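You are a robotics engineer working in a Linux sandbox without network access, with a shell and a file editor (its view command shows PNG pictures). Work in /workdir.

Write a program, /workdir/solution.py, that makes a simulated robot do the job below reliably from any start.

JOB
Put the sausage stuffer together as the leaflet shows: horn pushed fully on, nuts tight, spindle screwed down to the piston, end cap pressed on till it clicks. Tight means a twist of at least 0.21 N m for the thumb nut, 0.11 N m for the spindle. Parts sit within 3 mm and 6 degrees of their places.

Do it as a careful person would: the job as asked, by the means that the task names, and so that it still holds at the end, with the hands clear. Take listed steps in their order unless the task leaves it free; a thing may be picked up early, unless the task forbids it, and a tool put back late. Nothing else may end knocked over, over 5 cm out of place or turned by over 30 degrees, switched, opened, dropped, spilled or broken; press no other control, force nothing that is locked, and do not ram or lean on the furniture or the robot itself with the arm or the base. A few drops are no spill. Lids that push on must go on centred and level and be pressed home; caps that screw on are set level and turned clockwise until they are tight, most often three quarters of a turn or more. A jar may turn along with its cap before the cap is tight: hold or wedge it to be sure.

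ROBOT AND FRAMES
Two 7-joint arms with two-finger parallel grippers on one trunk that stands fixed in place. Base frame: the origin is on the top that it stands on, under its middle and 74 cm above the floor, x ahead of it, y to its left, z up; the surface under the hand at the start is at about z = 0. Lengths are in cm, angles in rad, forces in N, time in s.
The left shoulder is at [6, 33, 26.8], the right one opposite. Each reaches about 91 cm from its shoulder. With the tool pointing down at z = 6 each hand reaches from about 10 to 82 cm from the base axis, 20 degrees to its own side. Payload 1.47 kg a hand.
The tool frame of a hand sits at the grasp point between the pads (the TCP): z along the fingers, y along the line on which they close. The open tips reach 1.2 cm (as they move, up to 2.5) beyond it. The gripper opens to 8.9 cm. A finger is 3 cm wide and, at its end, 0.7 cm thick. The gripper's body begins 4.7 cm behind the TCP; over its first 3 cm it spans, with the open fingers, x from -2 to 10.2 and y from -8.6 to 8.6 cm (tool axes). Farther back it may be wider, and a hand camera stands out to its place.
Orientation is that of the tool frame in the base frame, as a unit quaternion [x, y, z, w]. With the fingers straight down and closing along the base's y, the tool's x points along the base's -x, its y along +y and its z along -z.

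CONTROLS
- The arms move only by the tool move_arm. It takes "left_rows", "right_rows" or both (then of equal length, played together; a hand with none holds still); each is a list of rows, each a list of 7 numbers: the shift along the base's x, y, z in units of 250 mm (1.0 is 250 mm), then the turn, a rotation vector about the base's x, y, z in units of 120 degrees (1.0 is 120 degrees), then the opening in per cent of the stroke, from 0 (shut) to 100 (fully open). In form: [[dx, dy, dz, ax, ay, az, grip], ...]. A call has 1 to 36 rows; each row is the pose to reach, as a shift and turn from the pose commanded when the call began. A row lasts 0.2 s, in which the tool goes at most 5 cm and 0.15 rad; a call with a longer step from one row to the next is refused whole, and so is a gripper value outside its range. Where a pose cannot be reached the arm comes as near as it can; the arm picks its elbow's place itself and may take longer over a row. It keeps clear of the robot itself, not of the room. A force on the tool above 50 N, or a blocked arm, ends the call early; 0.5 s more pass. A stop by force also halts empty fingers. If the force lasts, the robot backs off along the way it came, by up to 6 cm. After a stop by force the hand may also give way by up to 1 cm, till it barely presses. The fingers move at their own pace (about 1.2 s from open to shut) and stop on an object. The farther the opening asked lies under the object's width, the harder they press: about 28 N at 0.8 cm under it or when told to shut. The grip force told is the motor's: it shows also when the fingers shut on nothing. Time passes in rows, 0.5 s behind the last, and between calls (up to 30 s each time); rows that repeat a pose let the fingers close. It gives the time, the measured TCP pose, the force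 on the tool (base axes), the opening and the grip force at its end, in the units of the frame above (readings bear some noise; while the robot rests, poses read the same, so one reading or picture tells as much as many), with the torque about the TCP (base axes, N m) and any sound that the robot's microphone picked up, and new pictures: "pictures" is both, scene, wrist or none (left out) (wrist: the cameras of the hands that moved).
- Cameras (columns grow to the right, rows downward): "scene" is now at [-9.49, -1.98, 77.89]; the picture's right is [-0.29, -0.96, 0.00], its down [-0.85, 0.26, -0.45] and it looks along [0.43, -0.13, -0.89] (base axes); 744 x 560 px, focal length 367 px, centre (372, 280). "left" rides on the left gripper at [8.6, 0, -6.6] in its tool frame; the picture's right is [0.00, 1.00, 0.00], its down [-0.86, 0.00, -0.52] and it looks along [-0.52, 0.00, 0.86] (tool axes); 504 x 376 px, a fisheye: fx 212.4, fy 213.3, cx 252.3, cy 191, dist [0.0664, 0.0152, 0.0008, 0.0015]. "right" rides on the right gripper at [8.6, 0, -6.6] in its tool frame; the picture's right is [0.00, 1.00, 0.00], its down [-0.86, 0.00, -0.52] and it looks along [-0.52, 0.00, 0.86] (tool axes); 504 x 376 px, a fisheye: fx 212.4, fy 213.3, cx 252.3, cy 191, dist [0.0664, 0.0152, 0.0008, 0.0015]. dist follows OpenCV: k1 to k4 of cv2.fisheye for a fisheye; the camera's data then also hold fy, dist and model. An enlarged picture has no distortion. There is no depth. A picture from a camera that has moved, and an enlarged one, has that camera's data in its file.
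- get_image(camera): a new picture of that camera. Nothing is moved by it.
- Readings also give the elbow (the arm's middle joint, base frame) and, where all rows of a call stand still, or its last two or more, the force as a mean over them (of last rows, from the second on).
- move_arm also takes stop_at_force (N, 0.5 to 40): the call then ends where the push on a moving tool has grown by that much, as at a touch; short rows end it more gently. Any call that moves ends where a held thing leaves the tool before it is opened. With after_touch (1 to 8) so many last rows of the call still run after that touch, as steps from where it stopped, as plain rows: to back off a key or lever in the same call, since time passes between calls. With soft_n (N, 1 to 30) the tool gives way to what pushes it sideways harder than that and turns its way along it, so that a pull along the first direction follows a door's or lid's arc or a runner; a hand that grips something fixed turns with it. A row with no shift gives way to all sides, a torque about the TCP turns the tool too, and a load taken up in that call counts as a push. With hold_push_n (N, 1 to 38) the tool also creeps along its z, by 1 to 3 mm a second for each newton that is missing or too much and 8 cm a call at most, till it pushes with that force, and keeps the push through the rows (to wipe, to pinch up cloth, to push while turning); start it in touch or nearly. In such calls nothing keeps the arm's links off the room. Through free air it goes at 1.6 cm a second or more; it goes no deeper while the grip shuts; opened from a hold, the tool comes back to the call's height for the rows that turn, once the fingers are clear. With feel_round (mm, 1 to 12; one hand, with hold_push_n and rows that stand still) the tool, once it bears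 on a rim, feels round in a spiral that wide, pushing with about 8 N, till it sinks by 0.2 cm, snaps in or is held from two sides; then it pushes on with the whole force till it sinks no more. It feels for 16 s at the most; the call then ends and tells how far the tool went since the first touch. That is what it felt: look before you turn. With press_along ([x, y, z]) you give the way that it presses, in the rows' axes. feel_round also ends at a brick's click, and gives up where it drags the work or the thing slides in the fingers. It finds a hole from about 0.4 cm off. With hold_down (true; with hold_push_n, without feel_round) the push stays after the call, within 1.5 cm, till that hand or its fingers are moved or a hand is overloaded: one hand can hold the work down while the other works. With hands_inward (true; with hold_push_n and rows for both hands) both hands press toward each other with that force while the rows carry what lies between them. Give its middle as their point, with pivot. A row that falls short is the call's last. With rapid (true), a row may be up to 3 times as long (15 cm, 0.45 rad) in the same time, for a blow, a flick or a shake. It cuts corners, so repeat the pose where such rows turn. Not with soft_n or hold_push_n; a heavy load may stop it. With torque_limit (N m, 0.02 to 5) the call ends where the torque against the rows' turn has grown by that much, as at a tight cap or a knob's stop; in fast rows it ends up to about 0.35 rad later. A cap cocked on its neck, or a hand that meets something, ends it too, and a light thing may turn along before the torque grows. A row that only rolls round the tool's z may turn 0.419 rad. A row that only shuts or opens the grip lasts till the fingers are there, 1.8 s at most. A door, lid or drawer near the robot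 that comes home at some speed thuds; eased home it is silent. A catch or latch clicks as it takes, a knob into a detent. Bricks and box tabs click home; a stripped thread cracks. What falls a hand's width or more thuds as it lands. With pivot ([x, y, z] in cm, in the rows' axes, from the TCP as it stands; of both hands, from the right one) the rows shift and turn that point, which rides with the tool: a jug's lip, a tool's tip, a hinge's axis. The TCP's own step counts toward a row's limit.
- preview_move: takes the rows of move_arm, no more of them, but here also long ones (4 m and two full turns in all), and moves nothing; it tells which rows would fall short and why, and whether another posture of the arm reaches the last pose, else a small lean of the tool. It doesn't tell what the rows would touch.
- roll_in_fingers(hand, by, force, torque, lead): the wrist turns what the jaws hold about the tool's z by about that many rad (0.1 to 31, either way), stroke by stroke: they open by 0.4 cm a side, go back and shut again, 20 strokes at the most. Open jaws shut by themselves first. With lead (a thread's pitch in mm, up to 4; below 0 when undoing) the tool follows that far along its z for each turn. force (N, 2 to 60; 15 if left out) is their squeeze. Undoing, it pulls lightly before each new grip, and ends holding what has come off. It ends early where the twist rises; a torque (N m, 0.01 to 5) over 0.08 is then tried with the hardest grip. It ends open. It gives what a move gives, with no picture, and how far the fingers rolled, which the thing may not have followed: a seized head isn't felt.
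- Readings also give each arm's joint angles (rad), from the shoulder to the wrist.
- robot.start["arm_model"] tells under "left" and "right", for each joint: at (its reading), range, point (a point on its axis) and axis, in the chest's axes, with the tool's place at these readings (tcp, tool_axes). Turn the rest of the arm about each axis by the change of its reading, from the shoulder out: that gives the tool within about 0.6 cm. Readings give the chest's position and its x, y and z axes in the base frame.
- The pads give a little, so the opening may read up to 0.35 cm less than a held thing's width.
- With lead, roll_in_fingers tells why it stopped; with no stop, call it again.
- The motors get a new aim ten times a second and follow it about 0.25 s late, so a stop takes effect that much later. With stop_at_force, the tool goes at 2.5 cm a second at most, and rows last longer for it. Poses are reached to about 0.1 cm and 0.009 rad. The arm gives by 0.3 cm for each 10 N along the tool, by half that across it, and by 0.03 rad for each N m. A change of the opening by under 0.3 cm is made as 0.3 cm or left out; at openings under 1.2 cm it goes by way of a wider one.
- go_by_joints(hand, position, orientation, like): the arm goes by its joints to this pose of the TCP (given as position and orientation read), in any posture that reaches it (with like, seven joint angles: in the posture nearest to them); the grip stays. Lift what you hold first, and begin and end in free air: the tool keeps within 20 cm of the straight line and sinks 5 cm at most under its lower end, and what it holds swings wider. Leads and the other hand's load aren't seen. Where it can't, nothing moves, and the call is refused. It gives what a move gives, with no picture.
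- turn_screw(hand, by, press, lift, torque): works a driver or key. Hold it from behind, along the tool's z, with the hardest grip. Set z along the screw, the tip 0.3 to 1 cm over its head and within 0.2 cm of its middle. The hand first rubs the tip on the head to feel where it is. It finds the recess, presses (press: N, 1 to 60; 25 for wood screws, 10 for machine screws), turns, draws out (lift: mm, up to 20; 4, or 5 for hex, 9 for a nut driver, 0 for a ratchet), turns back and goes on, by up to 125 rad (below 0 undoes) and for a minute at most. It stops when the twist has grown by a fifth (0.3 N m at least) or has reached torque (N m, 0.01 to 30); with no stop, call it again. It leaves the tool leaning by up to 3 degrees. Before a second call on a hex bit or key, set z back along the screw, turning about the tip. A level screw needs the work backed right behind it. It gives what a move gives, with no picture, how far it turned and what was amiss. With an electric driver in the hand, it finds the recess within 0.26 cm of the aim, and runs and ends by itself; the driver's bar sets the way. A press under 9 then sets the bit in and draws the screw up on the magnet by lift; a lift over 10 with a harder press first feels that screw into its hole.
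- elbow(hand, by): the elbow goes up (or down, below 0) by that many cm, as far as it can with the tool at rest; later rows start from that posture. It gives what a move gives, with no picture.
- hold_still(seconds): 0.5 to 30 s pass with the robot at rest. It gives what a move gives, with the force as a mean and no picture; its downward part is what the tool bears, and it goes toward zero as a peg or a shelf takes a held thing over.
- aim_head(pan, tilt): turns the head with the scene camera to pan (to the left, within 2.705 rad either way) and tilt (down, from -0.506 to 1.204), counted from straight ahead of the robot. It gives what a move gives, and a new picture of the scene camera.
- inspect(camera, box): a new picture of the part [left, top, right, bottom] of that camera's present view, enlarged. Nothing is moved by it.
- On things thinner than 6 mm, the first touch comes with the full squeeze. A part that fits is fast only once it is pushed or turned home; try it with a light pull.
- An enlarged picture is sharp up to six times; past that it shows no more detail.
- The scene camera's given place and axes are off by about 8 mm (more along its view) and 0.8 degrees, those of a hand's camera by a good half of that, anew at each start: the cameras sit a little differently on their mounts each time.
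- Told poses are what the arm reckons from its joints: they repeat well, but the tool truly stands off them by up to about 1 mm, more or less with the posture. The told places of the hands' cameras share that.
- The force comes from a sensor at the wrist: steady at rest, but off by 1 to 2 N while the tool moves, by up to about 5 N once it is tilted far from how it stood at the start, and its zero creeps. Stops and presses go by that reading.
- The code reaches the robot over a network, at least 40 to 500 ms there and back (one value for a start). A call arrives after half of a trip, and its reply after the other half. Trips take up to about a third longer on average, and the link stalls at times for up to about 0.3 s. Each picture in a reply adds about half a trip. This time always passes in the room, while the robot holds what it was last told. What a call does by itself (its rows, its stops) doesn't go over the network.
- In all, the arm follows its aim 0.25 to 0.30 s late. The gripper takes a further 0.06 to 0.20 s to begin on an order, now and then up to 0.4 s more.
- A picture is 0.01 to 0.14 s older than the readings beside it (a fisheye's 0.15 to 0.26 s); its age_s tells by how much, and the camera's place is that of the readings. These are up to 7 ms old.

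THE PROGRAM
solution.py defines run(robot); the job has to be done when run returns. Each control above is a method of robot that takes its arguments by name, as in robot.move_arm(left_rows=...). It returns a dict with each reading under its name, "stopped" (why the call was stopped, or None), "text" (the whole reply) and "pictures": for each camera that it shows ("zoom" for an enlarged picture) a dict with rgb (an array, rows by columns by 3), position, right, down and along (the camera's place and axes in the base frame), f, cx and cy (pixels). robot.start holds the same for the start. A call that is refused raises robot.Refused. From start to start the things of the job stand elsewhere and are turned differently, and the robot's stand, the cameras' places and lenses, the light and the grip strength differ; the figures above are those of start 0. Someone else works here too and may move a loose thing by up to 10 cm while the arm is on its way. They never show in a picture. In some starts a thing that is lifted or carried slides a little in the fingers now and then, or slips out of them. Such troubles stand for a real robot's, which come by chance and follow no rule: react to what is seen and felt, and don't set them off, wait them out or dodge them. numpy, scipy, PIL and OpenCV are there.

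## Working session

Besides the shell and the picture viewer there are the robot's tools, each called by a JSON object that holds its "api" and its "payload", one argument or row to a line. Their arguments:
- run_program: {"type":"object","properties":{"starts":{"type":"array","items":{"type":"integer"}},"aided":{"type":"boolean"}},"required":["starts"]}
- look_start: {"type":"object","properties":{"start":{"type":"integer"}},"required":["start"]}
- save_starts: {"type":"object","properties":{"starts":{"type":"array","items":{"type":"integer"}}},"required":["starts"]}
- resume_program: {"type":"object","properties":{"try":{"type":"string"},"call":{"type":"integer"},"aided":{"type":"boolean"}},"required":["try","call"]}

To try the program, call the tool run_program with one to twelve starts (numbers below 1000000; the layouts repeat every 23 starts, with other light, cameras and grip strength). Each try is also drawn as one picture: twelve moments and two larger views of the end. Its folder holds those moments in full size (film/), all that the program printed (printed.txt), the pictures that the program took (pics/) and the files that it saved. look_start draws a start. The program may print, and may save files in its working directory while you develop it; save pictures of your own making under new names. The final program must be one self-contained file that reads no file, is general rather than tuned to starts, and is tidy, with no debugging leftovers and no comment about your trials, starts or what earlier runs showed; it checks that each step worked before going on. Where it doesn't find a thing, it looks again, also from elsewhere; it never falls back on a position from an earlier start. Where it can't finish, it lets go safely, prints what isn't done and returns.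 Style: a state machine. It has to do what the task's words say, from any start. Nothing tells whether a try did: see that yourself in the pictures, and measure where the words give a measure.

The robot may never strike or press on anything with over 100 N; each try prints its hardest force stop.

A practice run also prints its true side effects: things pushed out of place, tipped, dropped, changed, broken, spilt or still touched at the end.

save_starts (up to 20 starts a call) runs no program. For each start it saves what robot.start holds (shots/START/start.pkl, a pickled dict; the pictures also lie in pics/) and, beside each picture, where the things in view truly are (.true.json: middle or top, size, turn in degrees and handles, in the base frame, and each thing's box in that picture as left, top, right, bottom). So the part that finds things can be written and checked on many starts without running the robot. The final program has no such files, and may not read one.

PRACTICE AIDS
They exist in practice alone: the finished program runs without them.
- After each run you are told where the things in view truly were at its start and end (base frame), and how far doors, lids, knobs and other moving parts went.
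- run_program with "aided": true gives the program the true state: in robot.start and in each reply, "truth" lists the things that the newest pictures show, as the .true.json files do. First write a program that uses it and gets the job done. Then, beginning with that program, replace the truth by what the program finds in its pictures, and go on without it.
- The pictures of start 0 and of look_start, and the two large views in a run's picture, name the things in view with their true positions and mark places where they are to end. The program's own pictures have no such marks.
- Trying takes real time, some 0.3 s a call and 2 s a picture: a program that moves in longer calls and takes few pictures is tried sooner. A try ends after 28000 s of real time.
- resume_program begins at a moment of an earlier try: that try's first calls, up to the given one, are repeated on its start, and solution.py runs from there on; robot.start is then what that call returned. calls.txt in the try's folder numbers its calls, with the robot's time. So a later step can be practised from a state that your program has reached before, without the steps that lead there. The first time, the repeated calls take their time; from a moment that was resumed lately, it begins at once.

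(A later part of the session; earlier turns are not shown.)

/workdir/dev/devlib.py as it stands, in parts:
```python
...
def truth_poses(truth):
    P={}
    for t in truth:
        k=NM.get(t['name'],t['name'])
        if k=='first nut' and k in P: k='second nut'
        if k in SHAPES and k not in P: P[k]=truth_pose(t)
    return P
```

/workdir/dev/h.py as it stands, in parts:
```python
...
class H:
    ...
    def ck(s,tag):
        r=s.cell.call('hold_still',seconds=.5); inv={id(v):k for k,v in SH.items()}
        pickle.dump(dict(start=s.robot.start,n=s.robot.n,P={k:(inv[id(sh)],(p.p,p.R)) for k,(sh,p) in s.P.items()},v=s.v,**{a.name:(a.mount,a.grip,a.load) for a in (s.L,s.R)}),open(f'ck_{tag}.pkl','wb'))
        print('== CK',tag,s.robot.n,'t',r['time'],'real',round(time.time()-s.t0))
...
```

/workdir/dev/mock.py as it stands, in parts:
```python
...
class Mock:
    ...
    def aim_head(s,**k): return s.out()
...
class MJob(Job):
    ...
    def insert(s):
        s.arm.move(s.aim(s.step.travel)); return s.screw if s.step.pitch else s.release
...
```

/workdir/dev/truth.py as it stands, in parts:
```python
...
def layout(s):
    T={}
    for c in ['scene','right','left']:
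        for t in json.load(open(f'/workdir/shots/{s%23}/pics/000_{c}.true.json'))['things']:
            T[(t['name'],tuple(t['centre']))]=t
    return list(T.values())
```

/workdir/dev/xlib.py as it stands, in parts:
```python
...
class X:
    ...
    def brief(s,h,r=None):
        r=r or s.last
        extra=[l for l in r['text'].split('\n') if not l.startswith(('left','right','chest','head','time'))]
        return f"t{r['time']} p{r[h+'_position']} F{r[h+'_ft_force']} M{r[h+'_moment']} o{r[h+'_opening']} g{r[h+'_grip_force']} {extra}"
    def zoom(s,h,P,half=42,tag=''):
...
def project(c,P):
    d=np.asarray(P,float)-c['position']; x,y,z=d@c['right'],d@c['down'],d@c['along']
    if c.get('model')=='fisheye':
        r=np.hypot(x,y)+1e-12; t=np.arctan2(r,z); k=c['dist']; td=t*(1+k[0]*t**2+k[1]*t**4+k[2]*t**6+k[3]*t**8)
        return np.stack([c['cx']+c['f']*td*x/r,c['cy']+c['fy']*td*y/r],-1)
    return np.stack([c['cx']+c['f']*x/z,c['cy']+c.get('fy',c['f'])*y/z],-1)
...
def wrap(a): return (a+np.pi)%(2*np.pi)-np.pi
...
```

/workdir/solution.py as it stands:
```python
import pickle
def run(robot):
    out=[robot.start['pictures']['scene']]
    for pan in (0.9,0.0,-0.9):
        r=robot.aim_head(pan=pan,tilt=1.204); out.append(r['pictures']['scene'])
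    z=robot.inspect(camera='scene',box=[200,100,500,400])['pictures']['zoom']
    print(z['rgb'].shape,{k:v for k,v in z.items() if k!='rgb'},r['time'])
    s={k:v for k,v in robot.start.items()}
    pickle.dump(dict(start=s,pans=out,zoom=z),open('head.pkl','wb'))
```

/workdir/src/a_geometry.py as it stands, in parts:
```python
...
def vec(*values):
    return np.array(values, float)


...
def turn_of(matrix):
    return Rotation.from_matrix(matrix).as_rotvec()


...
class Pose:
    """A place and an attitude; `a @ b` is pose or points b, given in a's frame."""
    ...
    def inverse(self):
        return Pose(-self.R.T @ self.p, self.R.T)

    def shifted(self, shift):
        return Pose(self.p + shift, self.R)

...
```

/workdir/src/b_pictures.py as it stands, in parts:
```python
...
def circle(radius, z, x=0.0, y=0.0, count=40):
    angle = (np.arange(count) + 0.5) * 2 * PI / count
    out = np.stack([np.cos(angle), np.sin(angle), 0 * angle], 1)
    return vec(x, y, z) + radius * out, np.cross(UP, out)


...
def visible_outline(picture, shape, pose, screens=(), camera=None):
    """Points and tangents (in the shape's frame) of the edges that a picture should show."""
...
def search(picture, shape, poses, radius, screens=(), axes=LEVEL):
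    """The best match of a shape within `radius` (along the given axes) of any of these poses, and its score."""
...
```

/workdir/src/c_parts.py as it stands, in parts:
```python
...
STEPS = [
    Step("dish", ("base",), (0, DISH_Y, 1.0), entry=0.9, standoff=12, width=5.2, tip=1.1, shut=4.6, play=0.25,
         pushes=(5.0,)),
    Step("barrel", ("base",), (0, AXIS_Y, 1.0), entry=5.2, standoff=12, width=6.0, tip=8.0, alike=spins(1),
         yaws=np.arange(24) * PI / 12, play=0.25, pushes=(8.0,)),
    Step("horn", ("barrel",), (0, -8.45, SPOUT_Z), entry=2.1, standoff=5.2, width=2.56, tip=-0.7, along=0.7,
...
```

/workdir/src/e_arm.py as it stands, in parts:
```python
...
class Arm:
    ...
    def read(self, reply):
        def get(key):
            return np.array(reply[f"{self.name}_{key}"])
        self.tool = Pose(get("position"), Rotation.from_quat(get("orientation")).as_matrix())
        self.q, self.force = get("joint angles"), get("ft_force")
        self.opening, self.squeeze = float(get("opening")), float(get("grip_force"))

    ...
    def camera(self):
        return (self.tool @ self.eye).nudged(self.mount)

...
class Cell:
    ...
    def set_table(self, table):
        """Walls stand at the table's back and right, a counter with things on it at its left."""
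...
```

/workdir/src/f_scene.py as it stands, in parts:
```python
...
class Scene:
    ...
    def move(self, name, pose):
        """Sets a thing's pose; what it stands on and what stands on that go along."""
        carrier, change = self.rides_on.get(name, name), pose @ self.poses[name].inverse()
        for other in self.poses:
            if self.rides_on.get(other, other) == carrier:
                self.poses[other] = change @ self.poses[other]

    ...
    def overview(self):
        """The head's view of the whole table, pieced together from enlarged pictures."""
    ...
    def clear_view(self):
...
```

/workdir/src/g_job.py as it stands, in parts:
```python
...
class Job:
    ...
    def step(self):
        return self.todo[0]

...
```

```bash
cd /workdir; cat src/g_job.py; cat dev/mock.py dev/devlib.py
```

```text
# ----------------------------------------------------------------------- job

LEANS = (-0.2, 0.2, -0.35, 0.35, -0.5, 0.5)
SEEN = 0.4          # least share of an outline that a picture has to bear out
SEATED = 0.25
TRIES = 5


class Job:
    """The state machine. Each state is a method that returns the next state, or raises Trouble."""

    def __init__(self, robot):
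        self.cell = Cell(robot)
        self.scene = Scene(self.cell)
        self.todo = list(STEPS)
        self.calibrated = []
        self.arm = None
        self.grasp = None      # the tool's pose in the part's frame, as planned
        self.held = None       # the part's pose in the tool frame while the hand has it
        self.seat = None       # where the part is to end
        self.troubles = 0

    def run(self, state=None):
        state = state or self.survey
        while state:
            try:
                state = state()
            except Trouble as trouble:
                print(f"{self.step.name if self.todo else 'the end'}: {trouble}")
                self.troubles += 1
                state = self.recover if self.troubles < TRIES else self.give_up

    @property
    def step(self):
        return self.todo[0]

    @property
    def back(self):
        return self.seat.R @ self.step.back

    def obstacles(self, *skip):
        return self.scene.solids(*skip) + self.cell.counter

    # ---- looking with a hand's camera

    def see(self, shape, poses, skip, spread, radius, axes=LEVEL):
        """Looks for a shape near these poses; gives where it is and how well the picture bears that out."""
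        arm = self.arm
        screens, eye = self.scene.solids(*skip) + arm.screens(), arm.camera.p
        points = poses[0] @ shape.outline(poses[0].inverse() @ eye)[0]
        points = points[~hidden(points, eye, screens + placed(poses[0], shape.solids))]
        if len(points) < 6:
            return poses[0], 0.0
        margins = np.r_[0.5 * np.eye(3), (radius + 0.3) * axes]
        picture = arm.look((points[:, None] + np.r_[margins, -margins]).reshape(-1, 3))
        pose, _ = search(picture, shape, poses, radius, screens, axes)
        return fit(shape, pose, [picture], spread, screens)

    def see_load(self):
        """Finds how the part sits in the fingers; it may have slid or swung there."""
        arm, step = self.arm, self.step
        self.check_grip()
        pads = Pose((0, 0, finger_reach(step.width) - 0.4))
        shape = Group([(step.shape, pads.inverse() @ self.held)])
        for radius, swings, spread in ((0.15, [0], (0.2, 0.1, 0.02, 0.005, 0.03, 0.03)),
                                       (1.5, [0, -0.1, 0.1, -0.2, 0.2], (0.3, 0.1, 0.3, 0.005, 0.1, 0.03))):
            poses = [arm.tool @ pads @ Pose(R=turn(vec(0, swing, 0))) for swing in swings]
            found, support = self.see(shape, poses, [step.name], spread, radius, arm.tool.R.T[2:])
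            if support > SEEN + 0.15:
                break
        if support < SEEN:
            raise Trouble("it doesn't show in the fingers")
        self.hold(arm.tool.inverse() @ found @ pads.inverse() @ self.held)

    def see_seat(self):
        """Measures the partners anew, by their edges near the place where the part goes on."""
        step, poses = self.step, self.scene.poses
        mouth = self.seat.shifted(step.entry * self.back)
        radius = 14 if step.standoff > 10 else np.abs(step.shape.bounds()).max(0)[:2].min() + 6
        shape = Group([(SHAPES[name], mouth.inverse() @ poses[name]) for name in step.partners], radius)
        found, support = self.see(shape, [mouth], step.partners, (0.3, 0.3, 0.02, 0, 0, 0.02), 0.5)
        if support < SEEN:
            self.scene.forget("base")
            raise Trouble(f"the {step.partners[0]} isn't where it was")
        change = found @ mouth.inverse()
        self.seat = change @ self.seat
        for name in step.partners:
            poses[name] = change @ poses[name]

    def see_on_seat(self, short, radius):
        """How far short of its seat the part shows, looked for within `radius` of `short`; None if it doesn't show."""
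        step = self.step
        spread = np.r_[0.5 * np.abs(step.back) + step.play, 0, 0, step.play / 5]
        found, support = self.see(step.shape, [self.seat.shifted(short * self.back)], [step.name], spread,
                                  radius, self.back[None])
        if support < SEEN:
            return None
        self.scene.poses[step.name] = found
        return (found.p - self.seat.p) @ self.back

    # ---- the hand and its load

    def hold(self, held):
        step = self.step
        self.held = held
        low, high = step.shape.bounds()[[0, -1]]
        lattice = np.array(list(product(*np.linspace(low, high, 3).T)))
        self.arm.load = np.c_[held @ lattice, np.full(len(lattice), 0.3)]
        self.scene.poses[step.name] = self.arm.tool @ held

    def holds(self):
        return abs(self.arm.opening - self.step.width) < 0.4 and self.arm.squeeze > 5

    def check_grip(self):
        if not self.holds():
            raise Trouble(f"the fingers don't hold it (they are {self.arm.opening:.1f} cm apart)")

    def let_go(self):
        self.held, self.arm.load = None, np.zeros((0, 4))
        self.arm.set_grip(self.step.width + self.step.slack)

    def rise(self):
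        """Takes the hand, and what it holds, straight up to the cruising height."""
        arm = self.arm
        balls = arm.in_tool()
        lowest = np.min((arm.tool @ balls[:, :3])[:, 2] - balls[:, 3])
        arm.move(arm.tool.shifted(max(CRUISE - lowest, 5.0) * UP), rest=1)

    def aim(self, short):
        """The tool's pose that has the held part this far short of its seat."""
        return self.seat.shifted(short * self.back) @ self.held.inverse()

    def short(self):
        return ((self.arm.tool @ self.held).p - self.seat.p) @ self.back

    # ---- planning

    def rate_taking(self, arm, grasps):
        tools = [self.scene.poses[self.step.name] @ grasp for grasp in grasps]
        cost, postures = arm.rate([[tool.shifted(CRUISE * UP), tool.shifted(1.2 * UP)] for tool in tools],
                                  self.step.width + 2, self.obstacles(self.step.name))
        return cost + [6 * (PI - tool.tilt) for tool in tools], postures

    def rate_putting(self, arm, grasps):
        """For each grasp the cost of the best way round to put the part on, its postures and that seat."""
        step = self.step
        seats = [self.scene.poses[step.partners[0]] @ Pose(step.seat) @ alike for alike in step.alike]
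        back = seats[0].R @ step.back
        lift = max(CRUISE - seats[0].p[2] - step.standoff * back[2] - step.shape.bounds()[0, 2], 0)
        offsets = [step.standoff * back + lift * UP, step.standoff * back, 1.2 * UP]
        tools = [seat @ grasp for grasp in grasps for seat in seats]
        keys = np.array([np.r_[tool.p, tool.R.ravel()] for tool in tools]).round(3) + 0.0
        _, first, same = np.unique(keys, axis=0, return_index=True, return_inverse=True)
        cost, postures = arm.rate([[tools[i].shifted(offset) for offset in offsets] for i in first],
                                  step.width + step.slack, self.obstacles(step.name), spin=step.pitch > 0)
        cost = (cost[same.ravel()] + [6 * (PI - tool.tilt) for tool in tools]).reshape(len(grasps), -1)
        best = cost.argmin(1)
        return cost.min(1), postures[same.reshape(cost.shape)[np.arange(len(grasps)), best]], [seats[i] for i in best]

    def choose(self, grasps, direct):
        """The cheapest hand and grasp, and the postures that it needs; `direct`: it also has to reach the seat."""
        best = np.inf, None
        for arm in self.cell.arms.values():
            cost, postures = self.rate_taking(arm, grasps)
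            usable = np.flatnonzero(np.isfinite(cost))
            cost, postures = cost[usable], postures[usable]
            if direct and len(usable):
                more, then, _ = self.rate_putting(arm, [grasps[i] for i in usable])
                cost, postures = cost + more, np.concatenate([postures, then], 1)
            if len(usable) and cost.min() < best[0]:
                best = cost.min(), (arm, grasps[usable[cost.argmin()]], postures[cost.argmin()])
        return best[1]

    def travel(self, postures, *skip):
        """Parks the other arm clear of these postures and goes to the first of them."""
        self.arm.other.park(self.obstacles(*skip), postures)
        self.arm.go(postures[0], self.obstacles(*skip))

    # ---- states

    def survey(self):
        self.scene.find(self.held and self.step.name)
        return self.calibrate if len(self.calibrated) < 2 else self.carry if self.held else self.approach

    def calibrate(self):
        """Finds how a hand's camera sits on its mount, from four views of the base with only the wrist rolled."""
        arm = self.arm = next(arm for arm in self.cell.arms.values() if arm.name not in self.calibrated)
        base = self.scene.poses["base"]
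        spots = [base @ vec(x, y, 22) for x, y in ((0, 4.5), (0, 0), (4, 4.5), (-4, 4.5), (0, 9), (0, -5))]
        tools = [tool_down(spot, yaw) for spot in spots for yaw in (0, PI)]
        cost, postures = arm.rate([[tool] for tool in tools], STROKE, self.obstacles(), spin=True)
        if not np.isfinite(cost.min()):
            raise Trouble(f"the {arm.name} hand can't get over the base")
        postures = np.repeat(postures[np.argmin(cost + 0.3 * np.arange(len(cost)))], 4, 0)
        postures[:, 6] = np.linspace(2.3, -2.3, 4) * (1 if arm.q[6] > 0 else -1)
        self.travel(postures)
        pictures = []
        for posture in postures:
            arm.follow([arm.q, posture])
            self.cell.rest()
            if not pictures:
                base, support = self.see(BASE, [base @ Pose.flat(0, 0, 0, yaw) for yaw in np.linspace(-0.08, 0.08, 5)],
                                         ["base"], (1, 1, 0.5, 0.01, 0.01, 0.05), 3.0)
                if support < SEEN:
                    self.scene.forget("base")
                    raise Trouble("the base isn't where it was")
                base = Pose.flat(*base.p[:2], 0, base.yaw)
            pictures.append(arm.look(base @ BASE.outline(50 * UP)[0]))

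        def unpack(x):
            return base.nudged(x[:6]), [picture.told.nudged(x[6:]) for picture in pictures]

        x, support = adjust(BASE, pictures, unpack, (1, 1, 0, 0.003, 0.003, 0.05, 0.5, 0.5, 0.7, 0.007, 0.007, 0.007),
                            (30, 20, 14, 8, 5, 3, 2.5, 2.5), self.scene.solids("base"))
        if support < SEEN + 0.15:
            raise Trouble(f"the {arm.name} camera's views of the base don't agree")
        arm.mount = x[6:]
        base = unpack(x)[0]
        self.scene.anchor(Pose.flat(*base.p[:2], 0, base.yaw))
        self.calibrated.append(arm.name)
        return self.calibrate if len(self.calibrated) < 2 else self.approach

    def approach(self):
        """Chooses hand and grasp, goes over the part and measures where it lies."""
        step = self.step
        if self.scene.missing():
            return self.survey
        choice = self.choose(step.grasps([0]), True) or self.choose(step.grasps(LEANS), not step.stands)
        if not choice:
            raise Trouble("neither hand can take it")
        self.arm, self.grasp, postures = choice
        self.arm.set_grip(step.width + 2)
        self.travel(postures)
        self.cell.rest()
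        pose = self.scene.poses[step.name]
        turns = (0, -0.06, 0.06, -0.12, 0.12) if len(step.alike) < 6 else (0,)
        found, support = self.see(step.shape, [Pose(pose.p, turn(yaw * UP) @ pose.R) for yaw in turns], [step.name],
                                  (0.5, 0.5, 0, 0, 0, 0.1 * (len(turns) > 1)), 1.6)
        if support < SEEN + 0.1:
            self.scene.forget(step.name)
            raise Trouble("it isn't where it was")
        self.scene.move(step.name, found)
        return self.take if np.isfinite(self.rate_taking(self.arm, [self.grasp])[0][0]) else self.approach

    def take(self):
        arm, step = self.arm, self.step
        tool = self.scene.poses[step.name] @ self.grasp
        arm.move(tool @ Pose((0, 0, -3.0)))
        reply = arm.move(tool, 1.0, rest=1, stop_at_force=8)
        if np.linalg.norm(arm.tool.p - tool.p) > 0.3:
            raise Trouble(f"the hand doesn't get down to it: {reply['stopped']}")
        arm.set_grip(step.shut)
        self.check_grip()
        held = arm.tool.inverse() @ self.scene.poses[step.name]
        self.hold(held.shifted(-(held @ vec(0, step.along, step.tip))[1] * vec(0, 1, 0)))
        self.scene.lift(step.name)
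        arm.move(arm.tool.shifted(CRUISE * UP), 2.0)
        self.check_grip()
        return self.set_down if step.stands and PI - tool.tilt > 0.1 else self.carry

    def set_down(self):
        """Stands the part on a free spot, from where an upright hand can take it."""
        arm, step = self.arm, self.step
        spots = self.scene.free_spots(step.name)
        goals = [Pose(spot) @ spin for spot in spots for spin in spins(8)]
        tools = [goal @ self.held.inverse() for goal in goals]
        cost, postures = arm.rate([[tool.shifted(CRUISE * UP), tool.shifted(1.2 * UP)] for tool in tools],
                                  step.width + step.slack, self.obstacles(step.name))
        if not np.isfinite(cost.min()):
            raise Trouble("there is no free spot for it")
        best = cost.argmin()
        self.travel(postures[best], step.name)
        self.cell.rest()
        self.see_load()
        tool = goals[best] @ self.held.inverse()
        arm.move(tool.shifted(1.5 * UP))
        arm.move(tool.shifted(-0.5 * UP), 0.3, stop_at_force=4)
        self.scene.poses[step.name] = goals[best]
        self.let_go()
        self.rise()
        return self.approach if self.troubles < TRIES else self.give_up

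    def carry(self):
        cost, postures, seats = self.rate_putting(self.arm, [self.held.inverse()])
        if not np.isfinite(cost[0]):
            if self.step.stands:
                return self.set_down
            raise Trouble("the hand can't bring it to its seat")
        self.seat = seats[0]
        self.travel(postures[0], self.step.name)
        return self.align

    def align(self):
        """Looks at the part and at its seat from close by, and brings the part just short of its partner."""
        arm, step = self.arm, self.step
        arm.move(self.aim(step.standoff), 2.0, rest=2)
        self.see_load()
        self.see_seat()
        arm.settle_at(self.aim(step.entry + 0.4))
        self.check_grip()
        return self.insert

    def insert(self):
        """Pushes the part home, or down to the start of its thread."""
        arm, step = self.arm, self.step
        sideways = {"soft_n": 1.5} if step.back[2] else {}
        for push in step.pushes:
            depth = self.short() - step.travel + 0.3 + 0.03 * push
            arm.move(arm.tool.shifted(-depth * self.back), 0.25, rest=1, stop_at_force=push, **sideways)
            self.check_grip()
            if self.short() < step.travel + SEATED and np.linalg.norm(arm.force) < 99:
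                break
        if self.short() > step.travel + SEATED and step.back[2]:
            self.cell.call("move_arm", **{f"{arm.name}_rows": arm.rows(arm.tool, rest=5)},
                           hold_push_n=8, feel_round=3, press_along=(-self.back).tolist())
        self.cell.rest()
        self.see_load()
        if self.short() > step.travel + SEATED:
            raise Trouble(f"it sticks {self.short() - step.travel:.1f} cm short")
        return self.screw if step.pitch else self.release

    def screw(self):
        arm, step = self.arm, self.step
        axis = arm.tool @ (self.held @ vec(0, 0, step.tip) * vec(1, 0, 1))
        short = self.short()
        self.let_go()
        for _ in range(5):
            height = self.seat.p[2] + short + step.tip + finger_reach(step.width)
            arm.settle_at(tool_down((*axis[:2], height), tool_yaw(arm.tool)))
            before = arm.tool.p[2]
            reply = self.cell.call("roll_in_fingers", hand=arm.name, lead=10 * step.pitch, torque=step.torque,
                                   by=min(31.0, 2 * PI * (max(short, 0) + 0.15) / step.pitch))
            arm.grip = arm.opening
            self.cell.rest()
            short = self.see_on_seat(short + arm.tool.p[2] - before, 1.0)
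            if short is None:
                raise Trouble("it doesn't show on its thread")
            if reply["stopped"] and "torque" in reply["stopped"] and short < SEATED:
                return self.release
        raise Trouble(f"it doesn't come tight, {short:.1f} cm short")

    def release(self):
        """Lets go, draws back and checks that the part sits where it should."""
        step = self.step
        self.let_go()
        self.rise()
        short = self.see_on_seat(0.0, 1.2)
        if short is None or short > SEATED + step.play:
            self.scene.forget(step.name)
            raise Trouble("it doesn't sit on its seat")
        self.scene.mount(step.name, self.seat)
        if step.name == "spindle":
            self.turn_spindle_frame()
        self.todo.pop(0)
        self.troubles = 0
        return self.approach if self.todo else self.finish

    def turn_spindle_frame(self):
        """Lays the spindle's x through the corner of its hexagon that points most nearly along the base's x."""
        place, yaw = self.scene.poses["spindle"].p, self.scene.poses["base"].yaw
        poses = [Pose.flat(*place, yaw + k * PI / 30) for k in (0, -1, 1, -2, 2, -3, 3, -4, 4, 5)]
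        found, support = self.see(HEX, poses, ["spindle"], (0.05, 0.05, 0, 0, 0, 0.1), 0.12)
        self.scene.poses["spindle"] = Pose.flat(*place, found.yaw if support > SEEN else yaw)

    def recover(self):
        """Draws back from whatever went wrong, and goes on from where the part now is."""
        if self.arm is None:
            return self.survey
        if self.held and self.holds():
            if self.seat and np.linalg.norm((self.arm.tool @ self.held).p - self.seat.p) < self.step.standoff:
                self.arm.move(self.arm.tool.shifted((self.step.standoff - self.short()) * self.back), 1.0)
            self.rise()
            return self.survey if self.scene.missing() else self.carry
        if self.held:
            self.scene.forget(self.step.name)
        if self.arm.opening < self.step.width + 0.5:
            self.let_go()
        self.rise()
        return self.survey if len(self.calibrated) < 2 else self.approach

    def give_up(self):
        print("Not done:", ", ".join(step.name for step in self.todo))
        return None

    def finish(self):
        self.arm.park(self.obstacles())
        print("The sausage stuffer is put together.")
        return None


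def run(robot):
    Job(robot).run()
"""Kinematic mock: checks planning on all layouts.  python dev/mock.py [starts]"""
import sys
for f in ('src/a_geometry','src/b_pictures','src/c_parts','src/d_kinematics','src/e_arm','src/f_scene','src/g_job','dev/devlib'): exec(compile(open(f'/workdir/{f}.py').read(),f,'exec'))
sys.path.insert(0,'/workdir/dev'); from truth import layout
class Mock:
    class Refused(Exception): pass
    def __init__(s,n):
        s.start=pickle.load(open(f'/workdir/shots/{n%23}/start.pkl','rb')); s.r=dict(s.start); s.legs=0; s.t=0
        s.ch={h:Chain(s.start['arm_model'][h],np.array(s.start['chest position']),1 if h=='right' else -1) for h in HANDS}
        s.width=None
        for h in HANDS: s.setq(h,np.array(s.r[f'{h}_joint angles']))
    def setq(s,h,q):
        P=s.ch[h].pose(q); s.r[f'{h}_joint angles']=q; s.r[f'{h}_position']=P.p; s.r[f'{h}_orientation']=Rotation.from_matrix(P.R).as_quat()
    def out(s,**k): return {**s.r,'stopped':None,'text':'',**k}
    def go_by_joints(s,hand,position,like,orientation): s.setq(hand,np.array(like)); s.legs+=1; return s.out()
    def hold_still(s,seconds): return s.out()
    def aim_head(s,**k): return s.out()
    def roll_in_fingers(s,hand,**k): return s.out(stopped='torque')
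    def move_arm(s,left_rows=None,right_rows=None,**o):
        h='left' if left_rows else 'right'; rows=np.array(left_rows or right_rows); ch=s.ch[h]; q=s.r[f'{h}_joint angles'].copy(); P=ch.pose(q)
        d=np.diff(np.r_[np.zeros((1,7)),rows],axis=0); assert len(rows)<=36 and np.linalg.norm(d[:,:3],axis=1).max()<=.2001 and np.linalg.norm(d[:,3:6],axis=1).max()<=.15/2.094
        for r in rows:
            p=P.p+25*r[:3]; R=turn(r[3:6]*2*PI/3)@P.R
            for _ in range(6):
                pts,ax,at,has=[a[0] for a in ch.forward(q[None])]
                q+=np.linalg.pinv(np.c_[np.cross(ax,at-pts),ax].T)@np.r_[p-at,turn_of(R@has.T)]
            if ch.slack(q)<0: print('   LIMIT',h,q.round(2))
        s.setq(h,q); g=rows[-1,6]/100*STROKE; s.r[f'{h}_opening']=max(g,s.width()) if g<s.width() else g; s.r[f'{h}_grip_force']=28*(g<s.width())
        return s.out()
class MScene(Scene):
    def find(s,skip):
        if s.cell.table is None: s.cell.set_table(find_table(Picture(s.cell.robot.start['pictures']['scene'])))
        s.clear_view(); s.poses=dict(s.truth); s.lost=set()
class MJob(Job):
    def see(s,shape,poses,*a,**k): return poses[0],1.
    def see_on_seat(s,*a): return 0.
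    def calibrate(s):
        global adjust
        adjust=lambda *a:(np.zeros(12),1.); Arm.look=lambda s,p:Picture(s.lens)
        return super().calibrate()
    def insert(s):
        s.arm.move(s.aim(s.step.travel)); return s.screw if s.step.pitch else s.release
    def take(s):
        c=s.rate_taking(s.arm,[s.grasp])[0][0]; t=s.scene.poses[s.step.name]@s.grasp; lean=PI-t.tilt
        s.log.append(f"{s.step.name[:6]}:{s.arm.name[0]}"+(f"/{lean:.2f}" if lean>.05 else '')+(f"(c{c-6*lean:.0f})" if c-6*lean>3 else ''))
        if len(s.log)>24: print('LOOP',' '.join(s.log)); return None
        return super().take()
    def carry(s):
        c=s.rate_putting(s.arm,[s.held.inverse()])[0][0]
        if c>4: s.log.append(f'[put c{c:.0f}]')
        return super().carry()
if __name__=='__main__':
  for a in sys.argv[1:] or range(23):
    n=int(a); t0=time.time(); r=Mock(n); j=MJob(r); j.scene=MScene(j.cell); j.log=[]; r.width=lambda:j.step.width
    j.scene.truth=truth_poses(layout(n))
    if n>=23:
        rng=np.random.default_rng(n)
        for k in rng.permutation([k for k in SHAPES if k not in('base','leaflet','horn','spindle')])[:4]:
            for _ in range(50):
                P=j.scene.truth[k].shifted(heading(rng.uniform(0,7))*rng.uniform(4,10)); j.scene.poses=j.scene.truth; pts=P@SHAPES[k].outline(50*UP)[0]
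                T=find_table(Picture(r.start['pictures']['scene'])) if not hasattr(r,'T') else r.T; r.T=T
                if Solids(j.scene.solids(k,*(('horn','spindle') if k=='rest' else ()))+MAST+[drum(6.3,0,30,6,33),drum(6.3,0,30,6,-33)]).distance(pts).min()>2 and (np.abs(T.inverse()@pts)[:,:2]<vec(*TABLE_HALF)-4).all() and pts[:,0].min()>3: j.scene.move(k,P); break
        j.scene.poses={}
    print('==',n,end=' '); j.run(); print('  ',' '.join(j.log),'legs',r.legs,'cpu',round(time.time()-t0),flush=True)


# ---- development only
import pickle,time,sys,glob,os
np.set_printoptions(suppress=True,linewidth=170,precision=3)
NM={'stuffer base':'base','stuffer barrel':'barrel','parts rest':'rest','drip dish':'dish','end cap':'cap','spacer ring':'ring','stuffing horn':'horn','thumb nut':'first nut'}
def truth_pose(t):
    P=Pose.flat(*t['centre'][:2],t['foot_top_z'][0],np.radians(t['yaw']))
    return P@Pose({'stuffer barrel':(0,1.7,0),'crank':(-3.1,0,0),'stuffing horn':(0,0,1.27)}.get(t['name'],(0,0,0)))
def truth_poses(truth):
    P={}
    for t in truth:
        k=NM.get(t['name'],t['name'])
        if k=='first nut' and k in P: k='second nut'
        if k in SHAPES and k not in P: P[k]=truth_pose(t)
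    return P
```

```bash
cd /workdir; cat dev/mk.sh; sed -n 1,60p dev/h.py; cat dev/ld.py dev/sheet.py dev/truth.py; ls runs | tail -30; ls runs/020* | head -30
```

```text
#!/bin/bash
cd /workdir; cat src/a_geometry.py src/b_pictures.py src/c_parts.py src/d_kinematics.py src/e_arm.py dev/aid.py dev/h.py dev/$1.py > solution.py; python -c "import ast;ast.parse(open('solution.py').read())"


# ---- mechanics harness
import pickle,time,sys
np.set_printoptions(suppress=True)
class Counted:
    def __init__(s,robot,start,n): s.r=robot; s.start=start; s.n=n; s.Refused=robot.Refused
    def __getattr__(s,name):
        def f(**k):
            s.n+=1
            return getattr(s.r,name)(**k)
        return f
LEAF=Shape([],ROUGH['leaflet'])
SH={'stuffer base':BASE,'stuffer barrel':BARREL,'spindle':SPINDLE,'parts rest':REST,'leaflet':LEAF,'crank':CRANK,'piston':PISTON,'drip dish':DISH,'crossbar':CROSSBAR,'end cap':CAP,'spacer ring':RING,'stuffing horn':HORN,'thumb nut':NUT}
NM={'stuffer base':'base','stuffer barrel':'barrel','parts rest':'rest','drip dish':'dish','end cap':'cap','spacer ring':'ring','stuffing horn':'horn','thumb nut':'nut'}
def truth_pose(t):
    P=Pose.flat(*t['centre'][:2],t['foot_top_z'][0],np.radians(t['yaw']))
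    return P@Pose({'stuffer barrel':(0,1.7,0),'crank':(-3.1,0,0),'stuffing horn':(0,0,1.27)}.get(t['name'],(0,0,0)))
class H:
    def __init__(s,robot,resume=None):
        if resume:
            d=pickle.load(open(resume,'rb')); s.robot=Counted(robot,d['start'],d['n']); s.cell=Cell(s.robot); s.P={k:(SH[n],Pose(*p)) for k,(n,p) in d['P'].items()}; s.v=d['v']
            for a in s.cell.arms.values(): a.read(robot.start); a.mount,a.grip,a.load=d[a.name]
        else:
            s.robot=Counted(robot,robot.start,0); s.cell=Cell(s.robot); s.P={}; s.v={}
            for t in robot.start['truth']:
                if t['name'] not in SH: continue
                k=NM.get(t['name'],t['name']); k+='2' if k in s.P else ''
                s.P[k]=(SH[t['name']],truth_pose(t))
        s.cell.room=Solids(MAST+[box((-100,100),(-100,-58),(0,200)),box((71,100),(-100,100),(0,200))])
        s.L,s.R=s.cell.arms['left'],s.cell.arms['right']; s.t0=time.time()
    def ck(s,tag):
        r=s.cell.call('hold_still',seconds=.5); inv={id(v):k for k,v in SH.items()}
        pickle.dump(dict(start=s.robot.start,n=s.robot.n,P={k:(inv[id(sh)],(p.p,p.R)) for k,(sh,p) in s.P.items()},v=s.v,**{a.name:(a.mount,a.grip,a.load) for a in (s.L,s.R)}),open(f'ck_{tag}.pkl','wb'))
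        print('== CK',tag,s.robot.n,'t',r['time'],'real',round(time.time()-s.t0))
    def solids(s,skip=()): return [x for k,(sh,p) in s.P.items() if k not in skip for x in placed(p,sh.solids)]
    def things(s,skip=()): return Solids(s.solids(skip)+[TABLE])
    def snap(s,arm,pts,tag):
        p=arm.look(pts); s.save(p,tag); return p
    def save(s,p,tag,shape=None,pose=None,screens=()):
        im=p.rgb[:,:,::-1].astype(np.uint8).copy()
        if shape is not None:
            for u in p.project(pose@visible_outline(p,shape,pose,screens)[0]): cv2.circle(im,tuple(int(v) for v in np.round(u*16)),14,(0,255,0),-1,cv2.LINE_AA,4)
        cv2.imwrite(f'v{s.robot.n:03d}_{tag}.png',im)
    def see(s,arm,k,spread=(.5,.5,0,0,0,.1),radius=0,pose=None,bounds=None):
        sh,P=s.P[k]; P=pose or P; scr=s.solids([k])+placed(arm.tool,gripper_screens(arm.opening))
        cam=(arm.tool@arm.eye).nudged(arm.mount); W=P@sh.outline(P.inverse()@cam.p)[0]; W=W[~hidden(W,cam.p,scr+placed(P,sh.solids))]
        if bounds is not None: W=W[unit(W-cam.p)@unit(P@bounds-cam.p)>np.cos(.5)]
        p=arm.look((W[:,None]+(.5+radius)*np.r_[np.eye(3),-np.eye(3)]).reshape(-1,3)); g=P
        SHOTS.append(dict(rgb=p.rgb.astype(np.uint8),tag=k,hand=arm.name,mount=arm.mount,tool=(arm.tool.p,arm.tool.R),opening=arm.opening,told=(p.told.p,p.told.R),f=p.f,centre=p.centre))
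        if radius: g,sc=search(p,sh,[P],radius,scr)
        Q,sup=fit(sh,g,[p],spread,scr); s.save(p,k,sh,Q,scr); d=P.inverse()@Q
        print(f' see {k} sup {sup:.2f} d',d.p.round(3),np.degrees(turn_of(d.R)).round(2)); return Q
    def calibrate(s,arm,yaws):
        sh,B=s.P['base']; pics=[]
        for y in yaws:
            if goto(arm,view_pose(B@vec(0,2,6),y,30,0),s.things()):
                s.cell.call('hold_still',seconds=.5); pics.append(arm.look(B@sh.bounds(1.0)))
        n=len(pics)
        def unpack(x): return B.nudged(x[:6]),[p.told.nudged(x[6:12]).shifted(x[12+3*i:15+3*i]) for i,p in enumerate(pics)]
import pickle,sys,time,glob
for f in ('a_geometry','b_pictures','c_parts','d_kinematics'): exec(open(f'/workdir/src/{f}.py').read())
np.set_printoptions(suppress=True,linewidth=170)
def pic(s,mount=None):
    R=s['told'][1]; return Picture(dict(rgb=s['rgb'],position=s['told'][0],right=R[:,0],down=R[:,1],along=R[:,2],f=s['f'],cx=s['centre'][0]+.5,cy=s['centre'][1]+.5),s['mount'] if mount is None else mount)
def dots(p,sh,pose,scr=(),sc=1,col=(0,255,0),im=None):
    if im is None: im=cv2.resize(p.rgb[:,:,::-1].astype(np.uint8),None,fx=sc,fy=sc,interpolation=cv2.INTER_CUBIC).copy()
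    for u in p.project(pose@visible_outline(p,sh,pose,scr)[0]): cv2.circle(im,tuple(int(v) for v in np.round(((u+.5)*sc-.5)*16)),14,col,-1,cv2.LINE_AA,4)
    return im
def sheet(ims,cols,name='s'):
    H=max(i.shape[0] for i in ims); W=max(i.shape[1] for i in ims); O=np.zeros((-(-len(ims)//cols)*H,cols*W,3),np.uint8)
    for k,i in enumerate(ims): O[k//cols*H:k//cols*H+i.shape[0],k%cols*W:k%cols*W+i.shape[1]]=i
    cv2.imwrite(f'/workdir/pics/{name}.png',O)
import sys,glob,cv2,numpy as np,os
# sheet.py out cols scale files...
out,cols,sc=sys.argv[1],int(sys.argv[2]),float(sys.argv[3])
ims=[]
for f in sys.argv[4:]:
    im=cv2.imread(f); im=cv2.resize(im,None,fx=sc,fy=sc,interpolation=cv2.INTER_AREA if sc<1 else cv2.INTER_CUBIC)
    cv2.putText(im,os.path.basename(f)[:-4],(3,14),0,0.5,(0,255,255),1); ims.append(im)
H=max(i.shape[0] for i in ims); W=max(i.shape[1] for i in ims)
rows=(len(ims)+cols-1)//cols
S=np.zeros((rows*H,cols*W,3),np.uint8)
for k,i in enumerate(ims): S[k//cols*H:k//cols*H+i.shape[0],k%cols*W:k%cols*W+i.shape[1]]=i
cv2.imwrite(out,S)
import json,numpy as np
def layout(s):
    T={}
    for c in ['scene','right','left']:
        for t in json.load(open(f'/workdir/shots/{s%23}/pics/000_{c}.true.json'))['things']:
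            T[(t['name'],tuple(t['centre']))]=t
    return list(T.values())
003_start1
004_start0
005_start0
006_start0
007_start0
008_start4
009_start4
010_start4
011_start4
012_start4
013_start4
014_start4
015_start4
016_start4
017_start4
018_start4
019_start4
020_start4
021_start23
021_start24
021_start25
021_start26
021_start28
021_start31
021_start34
021_start41
calls.txt
film
film.png
pics
printed.txt
shots.pkl
solution.py
```

```bash
cd /workdir; mkdir -p old/dev_v1; mv dev/e*.py dev/m[0-4].py dev/h.py dev/aid.py dev/mk.sh dev/xlib.py old/dev_v1/
cat > dev/wrap.py <<'EOF'


# ---- dev wrapper: logging, checkpoints, aided search
class Counted:
    def __init__(s,robot,start,n): s.r=robot; s.start=start; s.n=n; s.Refused=robot.Refused; s.t=0; s.truth={}; s.last=None
    def __getattr__(s,name):
        def f(**k):
            s.n+=1; r=getattr(s.r,name)(**k); s.t=r.get('time',s.t); s.last=r
            if 'truth' in r: s.seen=r['truth']
            if name in('move_arm','roll_in_fingers','go_by_joints'):
                h=k.get('hand') or ('left' if 'left_rows' in k else 'right')
                snd=[l for l in r['text'].split('\n') if 'sound' in l.lower() or 'click' in l.lower() or 'thud' in l.lower()]
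                if r['stopped'] or snd or len(k)>1 and name!='go_by_joints':
                    log(f"   #{s.n} {name} {h}",{a:b for a,b in k.items() if 'rows' not in a and a!='hand'},'->',r['stopped'],np.round(r[h+'_position'],2),'F',r[h+'_ft_force'],'M',r[h+'_moment'],'open',r[h+'_opening'],r[h+'_grip_force'],*snd)
            return r
        return f
LOG=open('log.txt','w')
def log(*a): print(*a,file=LOG,flush=True)
def enc(v):
    if isinstance(v,Pose): return ('@Pose',v.p,v.R)
    if isinstance(v,Arm): return ('@Arm',v.name)
    if isinstance(v,Step): return ('@Step',v.name)
    if isinstance(v,dict): return {k:enc(x) for k,x in v.items()}
    if isinstance(v,list): return [enc(x) for x in v]
    return v
def dec(v,cell):
    if isinstance(v,tuple) and v and isinstance(v[0],str):
        if v[0]=='@Pose': return Pose(v[1],v[2])
        if v[0]=='@Arm': return cell.arms[v[1]]
        if v[0]=='@Step': return next(s for s in STEPS if s.name==v[1])
    if isinstance(v,dict): return {k:dec(x,cell) for k,x in v.items()}
    if isinstance(v,list): return [dec(x,cell) for x in v]
    return v
def fields(o,*skip): return enc({k:v for k,v in o.__dict__.items() if k not in skip and not callable(v)})
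def picdata(p): return dict(rgb=p.rgb.astype(np.uint8),told=(p.told.p,p.told.R),camera=(p.camera.p,p.camera.R),f=p.f,centre=p.centre)
_fit=fit
def fit(shape,pose,pictures,spread,screens=(),**k):
    Q,sup=_fit(shape,pose,pictures,spread,screens,**k); p=pictures[0]
    if p.size[0]>600: return Q,sup
    im=p.rgb[:,:,::-1].astype(np.uint8).copy(); who=sys._getframe(2).f_code.co_name; n=JOB.cell.robot.n
    for u in p.project(Q@visible_outline(p,shape,Q,screens)[0]): cv2.circle(im,tuple(int(v) for v in np.round(u*16)),14,(0,255,0),-1,cv2.LINE_AA,4)
    cv2.imwrite(f"v{n:04d}_{JOB.step.name.replace(' ','') if JOB.todo else 'end'}_{who}.jpg",im,[1,92])
    pickle.dump(dict(picdata(p),step=JOB.step.name if JOB.todo else '',who=who,pose=(Q.p,Q.R),tool=(JOB.arm.tool.p,JOB.arm.tool.R),opening=JOB.arm.opening,poses=enc(JOB.scene.poses)),open(f'p{n:04d}.pkl','wb'))
    LAST.update(sup=sup); return Q,sup
LAST={}
class AidScene(Scene):
    def find(s,skip):
        s.clear_view(); pic=s.overview(); r=s.cell.robot; T=truth_poses(r.r.aim_head(pan=0.,tilt=1.2)['truth']); r.n+=1
        pickle.dump(dict(picdata(pic),truth=enc(T),q={h:a.q for h,a in s.cell.arms.items()},table=enc(s.cell.table)),open(f'm{r.n:04d}.pkl','wb'))
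        if not s.poses:
            sys.path.insert(0,'/workdir/dev'); from truth import layout
            L=[truth_poses(layout(n)) for n in range(23)]; s.poses=dict(min(L,key=lambda P:np.linalg.norm(P['base'].p-T['base'].p)+np.linalg.norm(P['leaflet'].p-T.get('leaflet',P['leaflet']).p)))
            off=vec(.6,-.5,0); s.poses={k:P.shifted(off) for k,P in s.poses.items()}
        else:
            for k in s.lost:
                if k in T and k!=skip:
                    c=[T[j] for j in T if j[-3:]==k[-3:] and T[j].p[2]<3]
                    if k in s.rides_on.values(): s.move(k,T[k])
                    elif c: s.poses[k]=min(c,key=lambda P:np.linalg.norm(P.p-s.poses[k].p))
        s.lost=set()
class DevJob(Job):
    def see(s,shape,poses,*a,**k):
        Q,sup=super().see(shape,poses,*a,**k); d=poses[0].inverse()@Q
        log(f"   #{s.cell.robot.n} {sys._getframe(1).f_code.co_name} sup {sup:.2f} d",d.p.round(2),np.degrees(turn_of(d.R)).round(1),'at',Q.p.round(2),round(np.degrees(Q.yaw),1)); return Q,sup
    def checkpoint(s,name):
        r=s.cell.robot; log(f"#{r.n} t={r.t:.0f} real={time.time()-T0:.0f} {s.step.name if s.todo else ''} {name} {s.arm.name if s.arm else ''}")
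        pickle.dump(dict(state=name,job=fields(s,'cell','scene'),scene=fields(s.scene,'cell'),table=enc(s.cell.table),head=s.cell.head,calls=s.cell.calls,
            arms={h:fields(a,'cell','chain','lens') for h,a in s.cell.arms.items()}),open(f'ck{r.n:04d}.pkl','wb'))
def traced(name):
    def f(s):
        s.checkpoint(name)
        if STOP and (s.step.name if s.todo else '',name)==STOP: return None
        try: return getattr(Job,name)(s)
        except Trouble as e: log('   TROUBLE',e); raise
    f.__name__=name; setattr(DevJob,name,f)
for _n in STATES: traced(_n)
def run(robot):
    global JOB,T0
    T0=time.time(); state=None
    if RESUME:
        d,n=RESUME; d=glob.glob(f'/workdir/runs/{d}*')[0]; start=pickle.load(open(d+'/start.pkl','rb')); ck=pickle.load(open(f'{d}/ck{n:04d}.pkl','rb'))
    else: start,n=dict(robot.start),0
    pickle.dump(start,open('start.pkl','wb'))
    j=JOB=DevJob(Counted(robot,start,n))
    if AIDED: j.scene=AidScene(j.cell)
    if RESUME:
        c=j.cell; j.__dict__.update(dec(ck['job'],c)); j.scene.__dict__.update(dec(ck['scene'],c)); c.head,c.calls=ck['head'],ck['calls']
        if ck['table']: c.set_table(dec(ck['table'],c))
        for h,a in c.arms.items(): a.__dict__.update(dec(ck['arms'][h],c))
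        state=getattr(j,ck['state'])
    if 'experiment' in globals(): return experiment(j)
    j.run(state); print('calls',j.cell.robot.n,'t',j.cell.robot.t,'real',round(time.time()-T0))
EOF
cat > dev/build.py <<'EOF'
"""python dev/build.py final | dev [aid] [resume=022_start4:123] [stop=cap:align] [x=dev/x1.py]"""
import sys,glob,ast,re
src=''.join(open(f).read() for f in sorted(glob.glob('/workdir/src/*.py')))
a=sys.argv[1:]; o=dict(x.split('=') for x in a if '=' in x)
if a[0]!='final':
    states=re.findall(r'    def (\w+)\(self\)',src.split('# ---- states')[1]); states=[s for s in states if re.search(rf'self\.{s}\b(?!\()',src)]
    r=o.get('resume','').split(':')
    src+=open('/workdir/dev/devlib.py').read()+f"\nAIDED={'aid' in a}; RESUME={(r[0],int(r[1])) if r[0] else None}; STOP={tuple(o['stop'].split(':')) if 'stop' in o else None}; STATES={states}\n"+open('/workdir/dev/wrap.py').read()
    if 'x' in o: src+=open('/workdir/'+o['x']).read()
ast.parse(src); open('/workdir/solution.py','w').write(src); print(len(src.split('\n')),'lines')
EOF
python dev/build.py dev aid; grep -n "^AIDED" solution.py
```

```text
1496 lines
1403:AIDED=True; RESUME=None; STOP=None; STATES=['survey', 'calibrate', 'approach', 'take', 'set_down', 'carry', 'align', 'insert', 'screw', 'release', 'recover', 'give_up', 'finish']
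```

{"api": "run_program", "payload": {
  "starts": [4],
  "aided": true
}}

```text
start 4: the program ran to its end; ended at 183 s after 139 calls; force stops 0; side effects: st horn is still touched; picture: runs/022_start4/film.png
truly, at the start (base frame, cm): stuffer base middle [29.3, 4.2, 7.9], turned -93.0 degrees; drip dish middle [39.4, -23.7, 1.1], turned 152.0 degrees; stuffer barrel middle [27.7, -15.0, 5.0], turned -8.0 degrees; stuffing horn middle [34.4, 27.5, 2.7], turned -79.0 degrees; piston middle [17.9, -11.7, 2.1], turned -125.0 degrees; crossbar middle [36.3, -41.8, 0.6], turned -88.0 degrees; spacer ring middle [44.4, 37.6, 0.4], turned 20.0 degrees; crank middle [49.8, 28.9, 2.2], turned -176.0 degrees; thumb nut middle [20.6, -27.3, 0.7], turned 122.0 degrees; thumb nut middle [41.6, -9.2, 0.7], turned 101.0 degrees; spindle middle [35.6, 21.1, 6.6], turned -79.0 degrees; end cap middle [15.7, 29.2, 0.9], turned 4.0 degrees; leaflet middle [57.7, -7.5, 13.3], turned -94.0 degrees; parts rest middle [34.9, 24.5, 1.6], turned -79.0 degrees
truly, at the end (base frame, cm): stuffer base middle [29.3, 4.2, 7.9], turned -93.0 degrees; drip dish middle [22.9, 4.5, 2.1], turned 177.0 degrees; stuffer barrel middle [32.2, 4.1, 6.0], turned -92.0 degrees; stuffing horn middle [21.2, 5.0, 28.5], turned -89.0 degrees; piston middle [17.9, -11.7, 2.1], turned -125.0 degrees; crossbar middle [36.3, -41.8, 0.6], turned -88.0 degrees; spacer ring middle [44.4, 37.6, 0.4], turned 20.0 degrees; crank middle [49.8, 28.9, 2.2], turned -176.0 degrees; thumb nut middle [20.6, -27.3, 0.7], turned 122.0 degrees; thumb nut middle [41.6, -9.2, 0.7], turned 101.0 degrees; spindle middle [35.6, 21.1, 6.6], turned -79.0 degrees; end cap middle [15.7, 29.2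, 0.9], turned 4.0 degrees; parts rest middle [34.9, 24.5, 1.6], turned -79.0 degrees; leaflet middle [57.7, -7.5, 13.3], turned -94.0 degrees
dish: the fingers don't hold it (they are 4.6 cm apart)
dish: it isn't where it was
horn: the left hand is 0.2 cm off its aim: None
horn: the hand can't bring it to its seat
horn: the hand can't bring it to its seat
horn: the hand can't bring it to its seat
horn: the hand can't bring it to its seat
Not done: horn, piston, crossbar, first nut, second nut, spindle, ring, crank, cap
calls 139 t 183.3 real 146
```

```bash
cd /workdir; cat runs/022_start4/log.txt | cut -c1-260; python dev/sheet.py pics/s.png 5 0.6 runs/022_start4/v*.jpg
```

```text
#0 t=0 real=0 dish survey 
#12 t=8 real=9 dish calibrate 
   #17 calibrate sup 0.75 d [ 0.23 -0.64 -0.59] [-0.1 -0.3  4.7] at [29.24  3.56 -0.59] -92.9
#27 t=29 real=22 dish calibrate left
   #34 calibrate sup 0.83 d [0.34 0.09 0.18] [ 0.2 -0.3  4.2] at [29.29  3.83  0.18] -93.2
#44 t=50 real=37 dish approach right
   #48 approach sup 0.91 d [-0.06  0.    0.  ] [0. 0. 0.] at [ 39.39 -23.76   0.  ] 152.0
#48 t=56 real=41 dish take right
   #50 move_arm right {'stop_at_force': 8} -> None [ 39.44 -23.86   3.34] F [0.0, 0.0, 0.0] M [-0.01, 0.0, 0.01] open 7.2 0.2
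   TROUBLE the fingers don't hold it (they are 4.6 cm apart)
#51 t=62 real=44 dish recover right
#53 t=64 real=46 dish approach right
   #57 approach sup 0.04 d [ 1.07 -0.29  0.  ] [0. 0. 0.] at [ 38.59 -23.     0.  ] 152.0
   TROUBLE it isn't where it was
#57 t=68 real=49 dish recover right
#58 t=69 real=49 dish approach right
#58 t=69 real=49 dish survey right
#68 t=73 real=56 dish approach right
   #73 approach sup 0.89 d [0.02 0.02 0.  ] [0. 0. 0.] at [ 30.67 -19.41   0.  ] 154.0
#73 t=81 real=60 dish take right
   #75 move_arm right {'stop_at_force': 8} -> None [ 30.64 -19.38   3.4 ] F [-0.1, 0.3, 0.0] M [-0.04, -0.01, 0.01] open 7.2 0.1
#77 t=89 real=65 dish carry right
#79 t=92 real=67 dish align right
   #81 see_load sup 0.85 d [-0.04  0.01  0.01] [-0.1  0.3  0. ] at [23.    4.67 14.56] 114.8
   #82 see_seat sup 0.82 d [ 0.03  0.07 -0.  ] [0. 0. 0.] at [22.99  4.48  1.9 ] 176.9
#83 t=96 real=72 dish insert right
   #84 move_arm right {'stop_at_force': 5.0, 'soft_n': 1.5} -> stopped in row 7 (right hand): the force on the tool changed by as much as was asked; the commanded pose now lies on the row's line, as far along as the tool got [23.    4.42  4.39] F [0.1, 0.3, 0.
   #86 see_load sup 0.88 d [ 0.02  0.   -0.  ] [ 0.1  0.4 -0. ] at [23.    4.43  2.57] -175.4
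#86 t=100 real=75 dish release right
   #89 see_on_seat sup 0.94 d [-0.01  0.07 -0.07] [ 0.  0. -0.] at [23.    4.41  0.93] 176.9
#89 t=103 real=77 barrel approach right
   #93 approach sup 0.85 d [-0.01  0.14  0.  ] [0.  0.  3.2] at [ 27.88 -13.2    0.  ] -4.8
#93 t=107 real=80 barrel take right
   #95 move_arm right {'stop_at_force': 8} -> None [ 27.87 -13.26  10.11] F [0.0, 0.0, -0.2] M [0.0, 0.0, 0.01] open 7.99 0.1
#97 t=115 real=86 barrel carry right
#99 t=119 real=90 barrel align right
   #101 see_load sup 0.83 d [0.06 0.04 0.  ] [ 0.   0.1 -0.4] at [33.71  3.91 21.5 ] 90.7
   #102 see_seat sup 0.63 d [-0.07  0.04  0.  ] [ 0.   0.  -0.3] at [33.82  3.96  6.2 ] -93.4
#105 t=125 real=97 barrel insert right
   #106 move_arm right {'stop_at_force': 8.0, 'soft_n': 1.5} -> stopped in row 24 (right hand): the force on the tool changed by as much as was asked; the commanded pose now lies on the row's line, as far along as the tool got [33.84  4.04 11.72] F [0.4, 0.3, 
   #107 move_arm right {'hold_push_n': 8, 'feel_round': 3, 'press_along': [-0.0, -0.0, -1.0]} -> stopped in row 6 (right hand): it sank and bears again, or is held from two sides; the commanded pose is now the measured one [33.8   4.11 11.12] F [0.1, -0.1, -2.
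   #109 see_load sup 0.83 d [ 0.03 -0.    0.01] [ 0.2 -0.7  0.9] at [33.8   4.07  9.43] -32.5
#109 t=137 real=111 barrel release right
   #112 see_on_seat sup 0.91 d [-0.08 -0.06  0.01] [0.  0.  1.1] at [33.76  4.05  1.01] -92.3
#112 t=140 real=113 horn approach right
   #120 approach sup 0.94 d [ 0.15 -0.01  0.  ] [0.  0.  0.3] at [34.35 27.33  2.67] -78.7
#120 t=154 real=121 horn take left
   #122 move_arm left {'stop_at_force': 8} -> None [34.53 28.12  4.55] F [1.0, 0.0, 0.0] M [0.0, 0.13, -0.06] open 4.61 0.1
#124 t=162 real=126 horn carry left
#127 t=170 real=133 horn align left
   #129 see_load sup 0.25 d [-0.01  0.01  0.14] [-0.  -2.   1.4] at [20.17  5.09  4.98] -4.8
   #130 see_load sup 0.43 d [ 0.49  0.06 -1.6 ] [-0.1 13.2 -0.7] at [20.01  5.14  6.79] -5.4
   #131 see_seat sup 0.66 d [ 0.12 -0.14  0.03] [-0.   0.   0.8] at [23.14  4.47  5.19] -92.6
   TROUBLE the left hand is 0.2 cm off its aim: None
#134 t=176 real=140 horn recover left
#136 t=180 real=143 horn carry left
   TROUBLE the hand can't bring it to its seat
#136 t=180 real=143 horn recover left
#137 t=181 real=144 horn carry left
   TROUBLE the hand can't bring it to its seat
#137 t=181 real=144 horn recover left
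#138 t=182 real=145 horn carry left
   TROUBLE the hand can't bring it to its seat
#138 t=182 real=145 horn recover left
#139 t=183 real=146 horn carry left
   TROUBLE the hand can't bring it to its seat
#139 t=183 real=146 horn give_up left
```

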